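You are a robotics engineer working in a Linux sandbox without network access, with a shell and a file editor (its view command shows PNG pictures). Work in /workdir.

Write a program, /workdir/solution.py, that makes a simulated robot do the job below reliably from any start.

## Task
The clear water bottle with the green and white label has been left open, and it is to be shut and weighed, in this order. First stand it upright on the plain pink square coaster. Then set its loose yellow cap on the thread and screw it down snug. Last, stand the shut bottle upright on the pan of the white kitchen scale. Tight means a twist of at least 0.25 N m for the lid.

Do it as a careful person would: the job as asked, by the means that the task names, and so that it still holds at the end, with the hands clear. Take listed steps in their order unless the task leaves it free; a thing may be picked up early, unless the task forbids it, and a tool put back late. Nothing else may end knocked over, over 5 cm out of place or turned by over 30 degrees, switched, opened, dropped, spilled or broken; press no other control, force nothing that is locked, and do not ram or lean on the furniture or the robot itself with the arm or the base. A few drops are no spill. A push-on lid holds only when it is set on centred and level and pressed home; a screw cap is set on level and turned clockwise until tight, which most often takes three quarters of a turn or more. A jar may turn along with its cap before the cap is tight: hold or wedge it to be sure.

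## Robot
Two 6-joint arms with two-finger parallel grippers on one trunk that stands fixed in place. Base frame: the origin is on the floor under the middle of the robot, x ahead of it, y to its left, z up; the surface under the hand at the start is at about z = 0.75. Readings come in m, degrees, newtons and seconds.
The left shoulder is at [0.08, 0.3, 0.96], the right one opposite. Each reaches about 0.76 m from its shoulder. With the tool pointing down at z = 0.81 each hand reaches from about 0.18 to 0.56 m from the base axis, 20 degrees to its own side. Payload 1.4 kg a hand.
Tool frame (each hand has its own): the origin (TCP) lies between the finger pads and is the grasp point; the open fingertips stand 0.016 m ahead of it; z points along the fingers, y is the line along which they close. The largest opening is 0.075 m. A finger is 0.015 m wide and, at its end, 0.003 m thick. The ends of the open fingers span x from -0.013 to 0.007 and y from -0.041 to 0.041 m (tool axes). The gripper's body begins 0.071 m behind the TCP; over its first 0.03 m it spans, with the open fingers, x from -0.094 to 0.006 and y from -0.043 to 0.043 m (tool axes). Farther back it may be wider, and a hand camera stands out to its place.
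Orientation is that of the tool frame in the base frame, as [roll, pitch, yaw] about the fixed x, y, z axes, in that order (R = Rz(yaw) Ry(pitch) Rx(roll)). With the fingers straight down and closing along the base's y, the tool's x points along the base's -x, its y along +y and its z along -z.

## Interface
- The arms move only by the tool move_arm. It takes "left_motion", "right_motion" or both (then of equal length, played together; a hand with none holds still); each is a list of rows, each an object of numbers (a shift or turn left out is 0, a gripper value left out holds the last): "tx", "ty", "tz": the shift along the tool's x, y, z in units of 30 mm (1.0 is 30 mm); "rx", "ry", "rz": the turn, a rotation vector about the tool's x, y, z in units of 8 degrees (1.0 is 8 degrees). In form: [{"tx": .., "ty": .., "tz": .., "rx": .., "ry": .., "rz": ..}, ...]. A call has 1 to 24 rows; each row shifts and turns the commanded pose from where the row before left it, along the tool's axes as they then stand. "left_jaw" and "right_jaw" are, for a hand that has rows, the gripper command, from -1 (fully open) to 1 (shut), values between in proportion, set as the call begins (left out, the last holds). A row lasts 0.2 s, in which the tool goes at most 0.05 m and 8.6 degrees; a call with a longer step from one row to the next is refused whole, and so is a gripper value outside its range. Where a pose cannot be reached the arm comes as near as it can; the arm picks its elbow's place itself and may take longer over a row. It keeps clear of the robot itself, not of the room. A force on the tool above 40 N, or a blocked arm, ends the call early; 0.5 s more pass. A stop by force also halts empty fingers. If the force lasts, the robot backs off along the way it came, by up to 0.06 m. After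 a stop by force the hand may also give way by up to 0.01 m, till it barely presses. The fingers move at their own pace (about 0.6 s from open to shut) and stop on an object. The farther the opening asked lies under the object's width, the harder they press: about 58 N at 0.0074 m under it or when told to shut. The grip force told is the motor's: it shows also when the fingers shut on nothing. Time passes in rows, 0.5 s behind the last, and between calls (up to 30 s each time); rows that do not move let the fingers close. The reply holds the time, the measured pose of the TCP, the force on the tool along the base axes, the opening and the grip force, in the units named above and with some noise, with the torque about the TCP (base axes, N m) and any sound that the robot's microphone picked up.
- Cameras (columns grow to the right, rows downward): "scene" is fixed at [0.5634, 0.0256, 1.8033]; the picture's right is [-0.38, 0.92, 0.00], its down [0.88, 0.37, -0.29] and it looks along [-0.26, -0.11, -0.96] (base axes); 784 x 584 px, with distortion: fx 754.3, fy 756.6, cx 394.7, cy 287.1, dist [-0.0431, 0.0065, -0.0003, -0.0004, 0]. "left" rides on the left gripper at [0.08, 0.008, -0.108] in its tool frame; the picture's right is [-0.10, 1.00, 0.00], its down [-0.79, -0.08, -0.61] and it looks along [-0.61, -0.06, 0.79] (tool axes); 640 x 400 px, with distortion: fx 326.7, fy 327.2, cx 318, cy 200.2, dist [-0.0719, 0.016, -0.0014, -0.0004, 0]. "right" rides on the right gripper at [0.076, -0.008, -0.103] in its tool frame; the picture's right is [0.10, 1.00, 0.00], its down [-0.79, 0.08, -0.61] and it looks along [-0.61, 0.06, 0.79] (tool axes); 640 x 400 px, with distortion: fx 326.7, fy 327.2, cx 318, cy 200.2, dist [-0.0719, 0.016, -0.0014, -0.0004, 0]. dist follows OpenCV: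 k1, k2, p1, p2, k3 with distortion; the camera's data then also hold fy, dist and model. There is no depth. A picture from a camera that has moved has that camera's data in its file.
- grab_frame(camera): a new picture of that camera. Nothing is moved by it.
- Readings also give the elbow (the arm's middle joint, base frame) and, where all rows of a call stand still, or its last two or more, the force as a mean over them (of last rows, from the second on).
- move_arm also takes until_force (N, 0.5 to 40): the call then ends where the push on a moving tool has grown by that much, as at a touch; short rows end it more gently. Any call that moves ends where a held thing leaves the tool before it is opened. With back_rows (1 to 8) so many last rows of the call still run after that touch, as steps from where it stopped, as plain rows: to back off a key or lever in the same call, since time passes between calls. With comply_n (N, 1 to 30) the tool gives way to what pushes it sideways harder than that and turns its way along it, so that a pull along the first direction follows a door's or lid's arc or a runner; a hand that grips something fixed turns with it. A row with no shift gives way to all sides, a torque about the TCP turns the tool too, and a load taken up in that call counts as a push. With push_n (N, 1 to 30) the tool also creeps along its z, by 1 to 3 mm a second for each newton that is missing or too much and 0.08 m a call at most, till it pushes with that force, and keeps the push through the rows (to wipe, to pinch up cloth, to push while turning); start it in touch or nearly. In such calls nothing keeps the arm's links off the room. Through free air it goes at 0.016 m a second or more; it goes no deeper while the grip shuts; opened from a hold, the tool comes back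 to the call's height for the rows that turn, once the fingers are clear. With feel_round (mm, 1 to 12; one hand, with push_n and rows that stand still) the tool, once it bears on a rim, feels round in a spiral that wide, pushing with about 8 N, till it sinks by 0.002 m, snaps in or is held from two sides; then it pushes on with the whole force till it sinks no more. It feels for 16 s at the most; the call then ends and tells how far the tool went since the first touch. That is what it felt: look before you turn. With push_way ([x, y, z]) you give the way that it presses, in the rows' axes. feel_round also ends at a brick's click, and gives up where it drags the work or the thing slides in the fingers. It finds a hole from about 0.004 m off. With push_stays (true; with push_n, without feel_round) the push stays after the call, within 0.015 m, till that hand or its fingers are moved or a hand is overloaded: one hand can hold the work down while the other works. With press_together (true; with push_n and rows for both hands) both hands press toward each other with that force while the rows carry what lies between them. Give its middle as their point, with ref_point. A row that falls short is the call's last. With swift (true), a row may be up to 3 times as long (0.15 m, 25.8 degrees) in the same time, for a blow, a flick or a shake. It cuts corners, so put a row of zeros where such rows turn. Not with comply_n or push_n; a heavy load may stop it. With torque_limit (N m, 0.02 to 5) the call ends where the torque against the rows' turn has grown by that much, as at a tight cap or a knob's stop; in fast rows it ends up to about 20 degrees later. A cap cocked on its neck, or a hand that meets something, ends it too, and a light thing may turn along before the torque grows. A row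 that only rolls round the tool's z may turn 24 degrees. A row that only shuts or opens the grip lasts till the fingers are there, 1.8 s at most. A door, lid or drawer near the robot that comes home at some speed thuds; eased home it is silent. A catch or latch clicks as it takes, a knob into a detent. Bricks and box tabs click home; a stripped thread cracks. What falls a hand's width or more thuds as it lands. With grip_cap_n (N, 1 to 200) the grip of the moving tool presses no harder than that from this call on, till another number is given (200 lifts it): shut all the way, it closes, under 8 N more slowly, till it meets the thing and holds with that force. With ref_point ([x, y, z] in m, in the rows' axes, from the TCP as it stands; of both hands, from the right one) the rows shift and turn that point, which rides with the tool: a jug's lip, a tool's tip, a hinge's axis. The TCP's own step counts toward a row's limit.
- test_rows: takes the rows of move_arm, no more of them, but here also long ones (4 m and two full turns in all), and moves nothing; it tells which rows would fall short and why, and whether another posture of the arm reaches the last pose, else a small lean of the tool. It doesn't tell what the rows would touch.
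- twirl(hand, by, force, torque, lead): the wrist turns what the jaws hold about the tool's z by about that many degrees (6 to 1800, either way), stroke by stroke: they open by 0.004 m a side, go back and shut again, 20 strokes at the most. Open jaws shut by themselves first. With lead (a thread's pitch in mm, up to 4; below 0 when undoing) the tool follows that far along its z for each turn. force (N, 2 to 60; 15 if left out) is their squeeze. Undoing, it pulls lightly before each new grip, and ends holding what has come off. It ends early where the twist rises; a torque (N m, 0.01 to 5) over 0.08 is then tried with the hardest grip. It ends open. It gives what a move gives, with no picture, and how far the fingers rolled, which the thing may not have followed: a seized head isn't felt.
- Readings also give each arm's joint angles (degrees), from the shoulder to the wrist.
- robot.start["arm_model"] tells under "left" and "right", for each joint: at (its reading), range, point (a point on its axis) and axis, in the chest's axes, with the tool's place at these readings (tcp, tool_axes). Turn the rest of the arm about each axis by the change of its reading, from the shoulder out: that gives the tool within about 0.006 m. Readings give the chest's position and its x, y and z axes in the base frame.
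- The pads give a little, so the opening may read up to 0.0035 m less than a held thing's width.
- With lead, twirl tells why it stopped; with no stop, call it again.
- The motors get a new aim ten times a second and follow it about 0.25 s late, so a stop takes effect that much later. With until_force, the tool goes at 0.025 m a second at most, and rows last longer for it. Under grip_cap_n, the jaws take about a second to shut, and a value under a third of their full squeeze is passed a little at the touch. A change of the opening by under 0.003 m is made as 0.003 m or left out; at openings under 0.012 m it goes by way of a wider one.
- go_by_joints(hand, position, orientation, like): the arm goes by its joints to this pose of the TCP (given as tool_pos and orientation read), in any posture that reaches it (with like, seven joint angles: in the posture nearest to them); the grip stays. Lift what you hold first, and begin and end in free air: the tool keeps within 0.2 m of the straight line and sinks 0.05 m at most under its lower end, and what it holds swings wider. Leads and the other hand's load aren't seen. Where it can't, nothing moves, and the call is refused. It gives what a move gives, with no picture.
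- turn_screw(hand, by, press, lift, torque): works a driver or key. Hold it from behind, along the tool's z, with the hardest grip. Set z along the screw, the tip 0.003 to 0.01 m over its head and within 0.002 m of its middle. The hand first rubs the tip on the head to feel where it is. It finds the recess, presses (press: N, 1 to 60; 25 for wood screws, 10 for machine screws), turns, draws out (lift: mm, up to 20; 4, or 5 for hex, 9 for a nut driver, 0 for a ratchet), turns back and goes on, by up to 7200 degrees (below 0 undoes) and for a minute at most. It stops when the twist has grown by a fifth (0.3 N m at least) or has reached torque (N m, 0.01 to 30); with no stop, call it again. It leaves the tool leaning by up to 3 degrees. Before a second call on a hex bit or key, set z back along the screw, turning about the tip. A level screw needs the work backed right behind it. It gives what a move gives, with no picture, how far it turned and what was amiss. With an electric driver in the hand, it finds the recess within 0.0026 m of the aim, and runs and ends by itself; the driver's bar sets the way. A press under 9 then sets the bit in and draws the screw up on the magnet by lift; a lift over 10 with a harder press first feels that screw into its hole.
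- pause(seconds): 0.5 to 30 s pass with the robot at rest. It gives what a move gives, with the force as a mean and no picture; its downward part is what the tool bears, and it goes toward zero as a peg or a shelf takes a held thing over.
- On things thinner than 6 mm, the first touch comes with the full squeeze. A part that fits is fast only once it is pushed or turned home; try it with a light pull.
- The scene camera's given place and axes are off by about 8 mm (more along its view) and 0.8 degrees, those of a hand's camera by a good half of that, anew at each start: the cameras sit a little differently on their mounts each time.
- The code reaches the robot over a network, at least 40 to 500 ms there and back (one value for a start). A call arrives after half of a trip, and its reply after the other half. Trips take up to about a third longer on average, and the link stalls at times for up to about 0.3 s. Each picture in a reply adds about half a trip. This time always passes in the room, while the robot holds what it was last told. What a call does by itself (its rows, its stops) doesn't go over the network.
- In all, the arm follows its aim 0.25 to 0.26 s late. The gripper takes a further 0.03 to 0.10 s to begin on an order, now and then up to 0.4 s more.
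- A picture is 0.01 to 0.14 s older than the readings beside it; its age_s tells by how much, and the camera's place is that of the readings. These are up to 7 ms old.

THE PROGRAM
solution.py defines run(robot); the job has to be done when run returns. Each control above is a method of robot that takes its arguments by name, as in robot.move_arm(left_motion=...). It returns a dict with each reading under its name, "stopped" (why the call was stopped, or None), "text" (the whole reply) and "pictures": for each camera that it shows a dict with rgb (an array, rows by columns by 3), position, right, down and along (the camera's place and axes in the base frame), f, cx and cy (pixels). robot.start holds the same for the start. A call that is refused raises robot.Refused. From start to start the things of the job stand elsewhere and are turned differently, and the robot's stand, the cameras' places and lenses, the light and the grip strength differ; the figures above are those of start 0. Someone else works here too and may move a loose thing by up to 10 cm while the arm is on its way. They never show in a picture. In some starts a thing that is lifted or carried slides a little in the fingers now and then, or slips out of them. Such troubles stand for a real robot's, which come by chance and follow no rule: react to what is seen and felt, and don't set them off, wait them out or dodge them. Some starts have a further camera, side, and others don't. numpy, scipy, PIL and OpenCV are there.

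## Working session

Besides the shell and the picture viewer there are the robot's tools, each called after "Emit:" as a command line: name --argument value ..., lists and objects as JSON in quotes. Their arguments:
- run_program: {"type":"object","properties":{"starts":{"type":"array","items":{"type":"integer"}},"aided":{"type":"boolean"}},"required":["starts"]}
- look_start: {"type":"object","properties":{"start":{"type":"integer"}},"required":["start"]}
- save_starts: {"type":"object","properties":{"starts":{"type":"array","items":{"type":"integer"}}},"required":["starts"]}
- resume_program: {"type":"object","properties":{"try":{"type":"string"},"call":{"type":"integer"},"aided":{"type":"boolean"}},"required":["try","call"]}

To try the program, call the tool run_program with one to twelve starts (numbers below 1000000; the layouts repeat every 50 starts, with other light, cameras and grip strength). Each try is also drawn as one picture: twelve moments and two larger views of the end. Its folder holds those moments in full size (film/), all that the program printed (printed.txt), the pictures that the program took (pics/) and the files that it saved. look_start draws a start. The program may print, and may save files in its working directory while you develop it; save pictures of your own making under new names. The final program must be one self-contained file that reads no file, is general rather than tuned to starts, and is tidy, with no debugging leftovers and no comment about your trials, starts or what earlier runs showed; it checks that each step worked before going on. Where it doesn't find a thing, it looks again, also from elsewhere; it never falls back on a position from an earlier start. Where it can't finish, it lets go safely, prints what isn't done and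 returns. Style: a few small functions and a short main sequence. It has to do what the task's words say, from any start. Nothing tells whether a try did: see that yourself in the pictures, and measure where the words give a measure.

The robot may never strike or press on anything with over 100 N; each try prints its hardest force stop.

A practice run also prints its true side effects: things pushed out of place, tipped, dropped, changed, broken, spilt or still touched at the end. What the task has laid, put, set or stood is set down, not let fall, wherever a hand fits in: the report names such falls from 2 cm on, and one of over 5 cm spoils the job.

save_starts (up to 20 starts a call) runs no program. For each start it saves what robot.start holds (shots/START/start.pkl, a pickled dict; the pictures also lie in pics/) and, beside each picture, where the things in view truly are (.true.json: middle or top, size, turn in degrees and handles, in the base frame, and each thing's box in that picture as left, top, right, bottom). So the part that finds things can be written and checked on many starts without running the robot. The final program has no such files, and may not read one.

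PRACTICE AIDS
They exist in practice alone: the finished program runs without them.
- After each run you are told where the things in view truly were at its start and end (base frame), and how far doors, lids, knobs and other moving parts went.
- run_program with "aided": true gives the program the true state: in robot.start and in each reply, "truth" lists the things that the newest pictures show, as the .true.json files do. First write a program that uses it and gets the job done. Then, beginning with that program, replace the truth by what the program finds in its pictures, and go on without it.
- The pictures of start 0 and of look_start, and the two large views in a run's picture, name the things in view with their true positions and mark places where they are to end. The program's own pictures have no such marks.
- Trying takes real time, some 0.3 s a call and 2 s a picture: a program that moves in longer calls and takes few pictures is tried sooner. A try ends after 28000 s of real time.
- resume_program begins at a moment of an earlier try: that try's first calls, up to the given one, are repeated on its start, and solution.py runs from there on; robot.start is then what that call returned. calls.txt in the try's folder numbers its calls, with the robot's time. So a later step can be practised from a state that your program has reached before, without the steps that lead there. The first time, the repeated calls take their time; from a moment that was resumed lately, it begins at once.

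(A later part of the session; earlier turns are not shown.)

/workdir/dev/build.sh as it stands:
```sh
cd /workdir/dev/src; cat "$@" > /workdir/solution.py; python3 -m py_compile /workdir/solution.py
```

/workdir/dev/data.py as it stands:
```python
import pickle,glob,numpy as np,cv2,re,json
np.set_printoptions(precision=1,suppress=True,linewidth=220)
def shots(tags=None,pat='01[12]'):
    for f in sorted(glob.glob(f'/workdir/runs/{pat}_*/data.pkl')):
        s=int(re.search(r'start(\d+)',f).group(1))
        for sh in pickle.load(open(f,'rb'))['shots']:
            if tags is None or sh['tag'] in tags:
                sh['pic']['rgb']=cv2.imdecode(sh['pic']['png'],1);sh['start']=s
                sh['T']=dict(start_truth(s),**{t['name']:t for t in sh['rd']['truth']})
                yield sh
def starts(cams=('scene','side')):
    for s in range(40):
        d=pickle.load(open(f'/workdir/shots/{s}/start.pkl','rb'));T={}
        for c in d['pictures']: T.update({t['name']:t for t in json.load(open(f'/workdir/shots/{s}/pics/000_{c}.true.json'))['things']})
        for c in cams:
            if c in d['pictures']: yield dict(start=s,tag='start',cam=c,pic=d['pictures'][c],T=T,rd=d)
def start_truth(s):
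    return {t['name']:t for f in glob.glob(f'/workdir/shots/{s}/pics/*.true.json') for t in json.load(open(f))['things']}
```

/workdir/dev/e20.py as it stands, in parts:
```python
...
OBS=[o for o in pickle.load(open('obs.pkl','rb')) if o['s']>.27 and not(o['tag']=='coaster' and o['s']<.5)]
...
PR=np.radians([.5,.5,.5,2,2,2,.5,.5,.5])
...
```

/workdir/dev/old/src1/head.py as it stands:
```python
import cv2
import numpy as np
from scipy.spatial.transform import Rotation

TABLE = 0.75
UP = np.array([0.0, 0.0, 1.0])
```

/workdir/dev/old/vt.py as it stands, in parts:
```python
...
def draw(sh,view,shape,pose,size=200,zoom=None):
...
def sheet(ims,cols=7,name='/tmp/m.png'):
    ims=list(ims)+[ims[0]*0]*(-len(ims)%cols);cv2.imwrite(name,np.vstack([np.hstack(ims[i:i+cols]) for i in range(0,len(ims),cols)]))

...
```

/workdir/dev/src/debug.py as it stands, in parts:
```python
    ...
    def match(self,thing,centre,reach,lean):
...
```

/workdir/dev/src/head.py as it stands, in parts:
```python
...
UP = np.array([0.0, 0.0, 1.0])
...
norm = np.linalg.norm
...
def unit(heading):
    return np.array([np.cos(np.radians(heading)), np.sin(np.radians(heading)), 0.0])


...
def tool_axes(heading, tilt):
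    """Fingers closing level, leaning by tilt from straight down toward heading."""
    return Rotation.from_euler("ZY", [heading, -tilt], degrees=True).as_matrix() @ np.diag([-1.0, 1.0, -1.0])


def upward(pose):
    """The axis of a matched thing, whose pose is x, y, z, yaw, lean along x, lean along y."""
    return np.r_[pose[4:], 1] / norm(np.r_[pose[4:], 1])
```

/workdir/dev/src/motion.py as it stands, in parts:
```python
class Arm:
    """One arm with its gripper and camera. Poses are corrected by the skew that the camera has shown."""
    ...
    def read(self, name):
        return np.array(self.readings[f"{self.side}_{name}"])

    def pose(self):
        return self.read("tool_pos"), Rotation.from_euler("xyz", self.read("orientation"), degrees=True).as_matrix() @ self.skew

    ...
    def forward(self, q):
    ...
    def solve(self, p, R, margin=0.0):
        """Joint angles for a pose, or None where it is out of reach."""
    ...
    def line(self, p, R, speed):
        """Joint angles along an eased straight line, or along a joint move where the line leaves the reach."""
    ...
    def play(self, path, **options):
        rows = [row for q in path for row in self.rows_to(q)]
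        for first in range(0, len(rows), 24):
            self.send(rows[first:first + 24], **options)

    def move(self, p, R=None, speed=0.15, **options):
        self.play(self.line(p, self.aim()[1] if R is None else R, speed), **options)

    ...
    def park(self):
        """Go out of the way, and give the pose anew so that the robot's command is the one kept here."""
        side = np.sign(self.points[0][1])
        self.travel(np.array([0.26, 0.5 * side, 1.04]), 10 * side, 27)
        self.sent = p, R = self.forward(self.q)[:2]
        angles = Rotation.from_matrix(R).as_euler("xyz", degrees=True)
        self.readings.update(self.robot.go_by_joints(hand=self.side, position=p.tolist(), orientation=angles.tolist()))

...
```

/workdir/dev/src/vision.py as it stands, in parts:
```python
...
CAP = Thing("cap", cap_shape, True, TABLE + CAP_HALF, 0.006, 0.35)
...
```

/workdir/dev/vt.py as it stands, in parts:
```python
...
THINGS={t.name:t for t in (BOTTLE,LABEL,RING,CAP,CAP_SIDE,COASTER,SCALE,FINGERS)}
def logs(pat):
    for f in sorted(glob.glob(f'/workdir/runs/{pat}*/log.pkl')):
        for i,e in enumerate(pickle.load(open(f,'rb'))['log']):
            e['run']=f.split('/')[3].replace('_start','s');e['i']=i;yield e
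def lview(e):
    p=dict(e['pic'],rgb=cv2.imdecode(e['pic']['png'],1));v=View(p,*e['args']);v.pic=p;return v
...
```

```bash
cd /workdir/dev
cat > e21.py <<'EOF'
exec(open('e20.py').read().split('PR=')[0])
def obs(o,pitch):
    p,R,J=o['fk'];x=o['pose'][:3];ray=x-o['eye'];d=norm(ray);side=np.cross(UP,ray);side/=norm(side);fw=np.cross(side,UP)
    Jv=J[:3]+np.cross(J[3:].T,x-p).T;r=np.cross(upward(o['pose']),UP);b=o['tag'][:3]=='bot'
    return np.array([Jv[2],fw@J[3:],side@J[3:]]),np.array([o['t'][2]-x[2],fw@r,side@r]),np.array([.003,np.radians(.5 if b else 1.2),np.radians(pitch if b else 1.2)]),Jv,np.array([fw,side,UP])
for name,PR,keep,pitch in(('raw',[1e-3]*6,0,3),('const',[.3,.8,.6,1.5,1.5,2.5],0,3),('ekf',[.3,.8,.6,1.5,1.5,2.5],1,3),('ekf nopitch',[.3,.8,.6,1.5,1.5,2.5],1,30),('const nopitch',[.3,.8,.6,1.5,1.5,2.5],0,30)):
    E=[]
    for st in sorted({o['start'] for o in OBS}):
        O={o['tag']:o for o in OBS if o['start']==st and o['cam']=='right'}
        if 'scale' not in O: continue
        x=np.zeros(6);P=np.diag(np.radians(PR)**2);e={}
        for tag in('bottle_far','scale','bottle_far','bottle_near'):
            o=O[tag];H,y,s,Jv,F=obs(o,pitch);G=P@H.T@np.linalg.inv(H@P@H.T+np.diag(s**2));x=x+G@(y-H@x)
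            if keep: P=P-G@H@P+np.eye(6)*np.radians(.2)**2
            e[tag]=F@(o['pose'][:3]+Jv@x-o['t'])*1e3;e[tag+'l']=np.degrees(y-H@x)[1:]
        E.append(np.r_[e['scale'],e['bottle_near'],e['scale']-e['bottle_near'],e['bottle_nearl']])
    print(name,'\n  ',np.mean(E,0),'\n  ',np.std(E,0),np.max(norm(np.array(E)[:,6:8],axis=1)))
EOF
python3 e21.py
```

```text
Counter({'bottle_far': 14, 'bottle_near': 14, 'cap_far': 14, 'cap_near': 14, 'scale': 13, 'coaster': 12})
raw 
   [ 5.8 -0.8  5.8  1.6  5.8 13.9  4.2 -6.6 -8.1 -0.6  2.4] 
   [5.2 5.  5.6 2.5 4.5 8.8 6.9 6.9 3.4 2.7 1.5] 18.905806152303988
const 
   [-1.9  4.3 -0.2 -4.   7.9 -0.1  2.1 -3.7 -0.1 -0.   0.1] 
   [4.5 4.5 1.1 5.3 5.1 0.2 3.2 4.7 1.  0.  0.6] 11.796304428088874
ekf 
   [-6.5  5.8 -1.9 -3.6  8.9 -0.2 -2.9 -3.1 -1.6 -0.  -0.1] 
   [4.9 5.1 1.2 5.4 5.7 1.1 3.7 4.5 0.8 0.2 0.7] 11.283655909727633
ekf nopitch 
   [-6.   5.8 -1.9 -3.4  8.9 -0.2 -2.5 -3.1 -1.7 -0.  -0. ] 
   [4.8 5.1 1.2 5.4 5.7 1.1 3.6 4.5 0.8 0.2 0.7] 11.239688334630541
const nopitch 
   [-1.5  4.2 -0.3 -3.8  7.9 -0.1  2.3 -3.7 -0.1 -0.   0.2] 
   [4.4 4.5 1.1 5.3 5.1 0.2 3.2 4.7 1.  0.  0.6] 11.83036531337006
```

```bash
cd /workdir/dev
cat > e22.py <<'EOF'
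from vt import *
E=list(logs('018'));ims=[]
for i in (61,63,82,85,87,91,92): e=E[i];ims.append(draw(lview(e),THINGS[e['thing']],e['pose'],str(i),220))
for i in (32,33,35,39,57,59,64): e=E[i];ims.append(draw(lview(e),THINGS[e['thing']],e['pose'],str(i),220))
for i in (66,70,72,74,76,79,81):
    e=E[i];v=lview(e);s,p=v.match(CAP,e['centre'],e['reach'],.02);ims.append(draw(v,CAP,p,str(i),220));print(i,round(s,2),(p[:3]-e['T']['lid']['centre'])*1e3)
sheet(ims,7)
EOF
python3 e22.py
```

```text
66 0.56 [-0.1 -4.5 -1. ]
70 0.48 [ 0.2 -3.5 -1.5]
72 0.49 [ 1.1 -4.2 -1. ]
74 0.38 [-3.  -3.4 -5.3]
76 0.38 [-10.   -3.6   2.1]
79 0.3 [-1.3 -4.7 -4.7]
81 0.27 [ 2.2 -4.2 -6.6]
```

View /tmp/m.png

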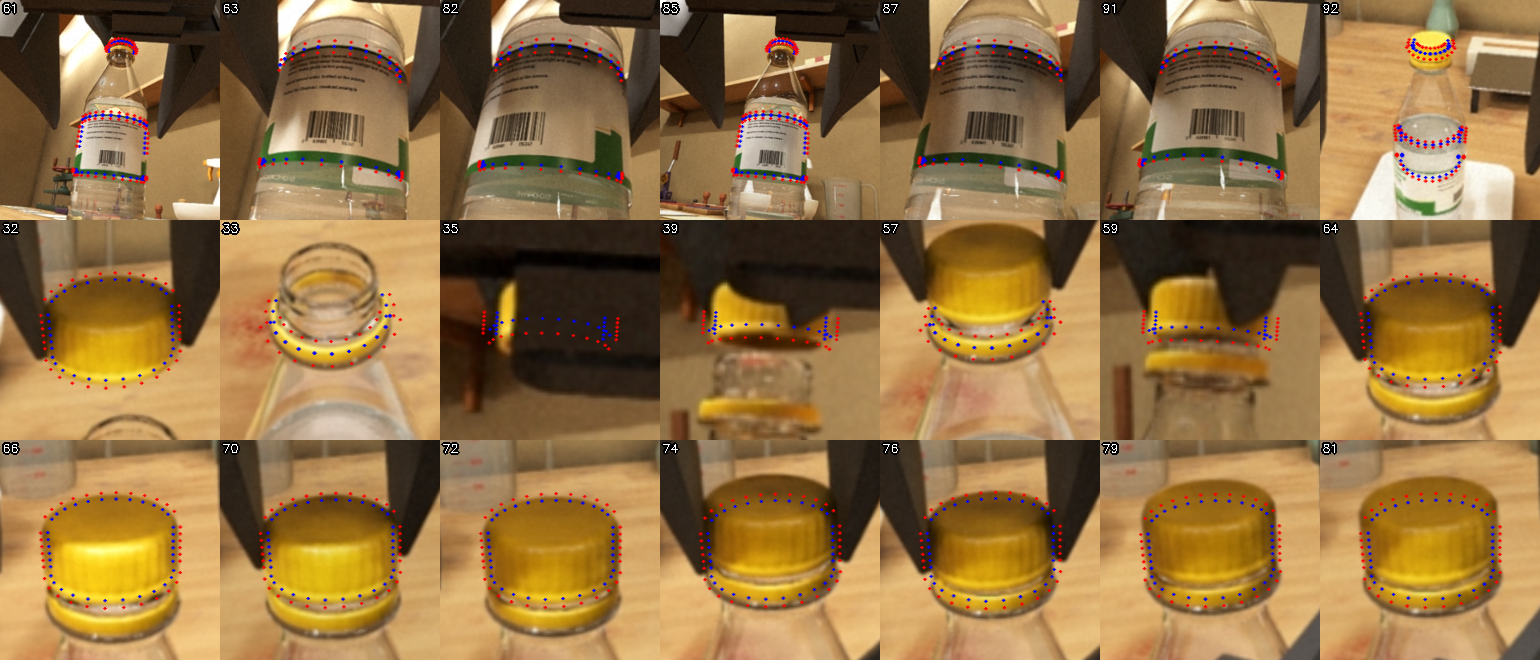

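```bash
cd /workdir/dev
cat > e23.py <<'EOF'
from vt import *
last={}
for sh in shots():
    T0=start_truth(sh['start'])
    for t in sh['rd']['truth']:
        n=t['name']
        if n in T0 and 'centre' in t and n in('water bottle','lid','pink pulp coaster','kitchen scale'):
            d=np.array(t['centre'])-last.get((sh['start'],n),T0[n]['centre'])
            if norm(d)>.003: print(sh['start'],sh['tag'],sh['cam'],n,d*1e3);last[sh['start'],n]=np.array(t['centre'])
for s in range(40):
    T=start_truth(s);g=lambda n:np.array(T[n]['centre'][:2]) if n in T else np.full(2,np.nan)
    b,c,l,k,sp=g('water bottle'),g('pink pulp coaster'),g('lid'),g('kitchen scale'),g('sponge')
    seg=lambda p,a,b:min(norm(a+t*(b-a)-p) for t in np.linspace(0,1,30))
    print(s,np.round(np.array([norm(b-c),norm(b-k),norm(l-c),norm(l-b),seg(sp,b,c),seg(l,b,c),seg(k,b,c)])*100).astype(int).tolist(),end=' ')
EOF
python3 e23.py
```

```text
0 [19, 22, 15, 30, 24, 15, 22] 1 [20, 30, 21, 26, 15, 21, 26] 2 [31, 27, 9, 26, 19, 7, 27] 3 [23, 22, 16, 29, 12, 16, 22] 4 [11, 23, 18, 28, 18, 18, 23] 5 [15, 20, 17, 28, 21, 17, 20] 6 [34, 32, 12, 34, 12, 12, 30] 7 [36, 25, 17, 43, 17, 17, 22] 8 [12, 21, 14, 26, 17, 14, 21] 9 [34, 32, 10, 30, 17, 8, 32] 10 [18, 17, 12, 30, 16, 12, 17] 11 [24, 25, 21, 33, 24, 21, 23] 12 [19, 16, 12, 31, 16, 12, 16] 13 [13, 30, 23, 20, 18, 20, 25] 14 [17, 21, 26, 35, 11, 26, 19] 15 [20, 30, 17, 31, 10, 17, 28] 16 [23, 18, 11, 30, 26, 11, 18] 17 [18, 30, 14, 26, 14, 14, 29] 18 [23, 34, 10, 27, 8, 10, 34] 19 [24, 20, 12, 27, 23, 12, 20] 20 [18, 33, 13, 21, 17, 13, 33] 21 [13, 22, 13, 25, 19, 13, 22] 22 [27, 23, 13, 25, 14, 12, 23] 23 [22, 25, 10, 28, 13, 10, 25] 24 [20, 31, 13, 24, 22, 13, 31] 25 [21, 17, 10, 30, 16, 10, 17] 26 [15, 19, 16, 28, 16, 16, 19] 27 [42, 24, 13, 42,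 9, 13, 23] 28 [17, 25, 18, 28, 17, 18, 25] 29 [20, 17, 16, 32, 17, 16, 17] 30 [22, 15, 17, 32, 17, 17, 15] 31 [17, 21, 13, 26, 22, 13, 21] 32 [15, 17, 25, 32, 33, 25, 17] 33 [19, 23, 19, 34, 23, 19, 22] 34 [27, 20, 13, 29, 20, 13, 20] 35 [22, 22, 22, 35, 26, 22, 21] 36 [26, 30, 13, 36, 11, 13, 29] 37 [16, 17, 22, 30, 19, 22, 17] 38 [15, 22, 12, 26, 13, 12, 22] 39 [12, 18, 18, 29, 20, 18, 18] 
```

```bash
cd /workdir/dev
cat > src/exp2.py <<'EOF'
np.set_printoptions(precision=2,suppress=True,linewidth=200)
def run(robot):
    rd=dict(robot.start);a=Arm(robot,'left',rd);a.park();rng=np.random.default_rng(0)
    for p0,h,t in(([.39,.09,.99],-2,30),([.58,.12,.99],-15,45),([.36,.2,.99],-10,30)):
        p0=np.array(p0);R=tool_axes(h,t);a.move(p0,R)
        for name,off,n in(('cart',None,0),('j1',[1,-1.3,-1.3,-1.3,1.3,1.3],4),('j1slow',[1,-1.3,-1.3,-1.3,1.3,1.3],8),('j2',[1.2,-2,-1.5,1.5,2,2],5),('j3',[1.2,-2.4,1.3,-1.5,2,2],5)):
            E=[];D=[]
            for i in range(6):
                g=p0+rng.normal(0,.002,3);q=a.solve(g,R)
                if off is None: a.play(a.line(g+.015*UP+.01*unit(h+90),R,.08));a.move(g,R,.05)
                else:
                    o=np.radians(off);a.play([q+o*s for s in np.r_[.5,1,1,.5+.5*np.cos(np.pi*np.arange(1,n+1)/n)]])
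                P=a.pose()[0];E.append((P-g)*1e3)
                if i<3: a.move(g-.006*UP,R,.015);D.append((a.pose()[0]-P)*1e3)
            print(name,'err',np.mean(E,0),np.std(E,0),'descent',np.mean(D,0),np.std(D,0),'' if off is None else (a.forward(q+o)[0]-g)*1e3)
EOF
bash build.sh head.py vision.py motion.py exp2.py
```

```text
(no output)
```

Emit:
run_program --starts '[0]' --aided true

```text
start 0: the program ran to its end; ended at 275 s after 159 calls; force stops 0; side effects: none; picture: runs/019_start0/film.png
truly, at the start (base frame, m): water bottle middle [0.532, -0.047, 0.856], turned -176.0 degrees; pink pulp coaster middle [0.388, 0.084, 0.751], turned -73.0 degrees; kitchen scale pan top [0.448, -0.239, 0.768], turned -90.0 degrees; kitchen scale tare button middle [0.344, -0.294, 0.769], slid to -0.0 (shut 0.0, open 0.002); kitchen scale middle [0.43, -0.239, 0.759], turned -90.0 degrees; lid middle [0.43, 0.231, 0.756], turned -90.0 degrees; pink cards in an open sleeve middle [0.37, -0.45, 0.751], turned -90.0 degrees; sponge middle [0.6, 0.215, 0.766]; rough cream art board middle [0.605, 0.36, 0.751], turned -88.0 degrees; blue wave gift box lid middle [0.59, -0.49, 0.779], turned -88.0 degrees; blue wave gift box middle [0.59, -0.49, 0.77], turned -88.0 degrees; blank art board middle [0.61, 0.51, 0.751], turned -92.0 degrees; rinsing bowl middle [0.78, 0.23, 0.784], turned -90.0 degrees; dish of rice paste middle [0.78, 0.39, 0.761], turned -90.0 degrees; blank art board middle [0.61, 0.66, 0.751], turned -87.0 degrees
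truly, at the end (base frame, m): water bottle middle [0.532, -0.047, 0.856], turned -176.0 degrees; pink pulp coaster middle [0.388, 0.084, 0.751], turned -73.0 degrees; kitchen scale pan top [0.448, -0.239, 0.768], turned -90.0 degrees; kitchen scale tare button middle [0.344, -0.294, 0.769], slid to -0.0 (shut 0.0, open 0.002); kitchen scale middle [0.43, -0.239, 0.759], turned -90.0 degrees; pink cards in an open sleeve middle [0.37, -0.45, 0.751], turned -90.0 degrees; lid middle [0.43, 0.231, 0.756], turned -90.0 degrees; blue wave gift box lid middle [0.59, -0.49, 0.779], turned -88.0 degrees; blue wave gift box middle [0.59, -0.49, 0.77], turned -88.0 degrees; sponge middle [0.6, 0.215, 0.766]; rough cream art board middle [0.605, 0.36, 0.751], turned -88.0 degrees
truly, parts that move: kitchen scale tare button slides from 0 (shut) to 2 (open) mm: -0 at the start, -0 to -0 on the way, -0 at the end
cart err [-0.15  0.17 -2.06] [0.59 0.6  0.45] descent [-0.3   0.   -6.17] [0.43 0.22 0.25] 
j1 err [-1.86  1.31 -3.6 ] [0.69 1.22 1.44] descent [ 1.7  -1.67 -4.3 ] [1.53 1.23 2.79] [ 5.71 -9.15 18.3 ]
j1slow err [-2.24  1.03 -2.93] [0.79 0.7  1.05] descent [ 2.23 -1.33 -5.77] [0.12 1.08 2.33] [ 5.69 -9.17 18.24]
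j2 err [-0.14  0.14 -1.92] [0.66 0.45 0.89] descent [-0.1   0.37 -5.67] [0.62 0.31 0.78] [-2.71 -2.39 20.25]
j3 err [-0.84 -0.74 -0.06] [0.5  0.59 0.51] descent [ 0.07  0.23 -7.1 ] [0.26 0.45 1.07] [-1.88 -3.23 11.05]
cart err [-1.3  -1.02 -1.73] [0.63 0.63 1.36] descent [ 0.03 -0.43 -5.47] [0.12 0.63 1.11] 
j1 err [-3.06  0.56 -2.69] [0.36 0.67 0.94] descent [ 2.5  -0.43 -6.57] [0.37 0.8  1.47] [ 4.97 -9.17 24.51]
j1slow err [-3.52  0.49 -4.19] [0.76 0.39 0.99] descent [ 2.77 -1.1  -1.83] [0.95 0.29 0.63] [ 4.85 -9.14 24.57]
j2 err [-1.1   0.24 -0.9 ] [0.16 0.31 1.38] descent [ 0.03  0.1  -5.83] [0.4  0.41 0.29] [-4.03 -6.11 25.14]
j3 err [-1.02 -0.48  0.97] [0.42 0.56 0.83] descent [ 0.2   0.27 -7.73] [0.24 0.29 0.34] [-3.09 -6.65 17.36]
cart err [-1.54 -0.54 -0.84] [0.63 0.61 0.8 ] descent [ 0.23 -0.93 -5.77] [0.12 0.05 0.29] 
j1 err [-3.08 -0.02 -2.93] [0.66 0.95 0.98] descent [ 2.23 -0.63 -5.13] [0.34 0.69 0.33] [ 7.95 -5.96 16.78]
j1slow err [-2.51 -0.1  -3.75] [0.65 0.36 0.86] descent [ 2.87 -1.   -3.9 ] [0.77 0.79 1.02] [ 7.9  -5.81 16.67]
j2 err [ 0.19 -1.76 -2.99] [0.35 0.74 0.75] descent [-0.1   0.17 -6.27] [0.29 0.25 0.53] [-1.94 -1.67 17.13]
j3 err [ 0.14 -1.7  -1.26] [0.37 0.47 0.62] descent [ 0.33  0.4  -7.53] [0.88 0.36 1.08] [-1.06 -2.1   7.3 ]
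```

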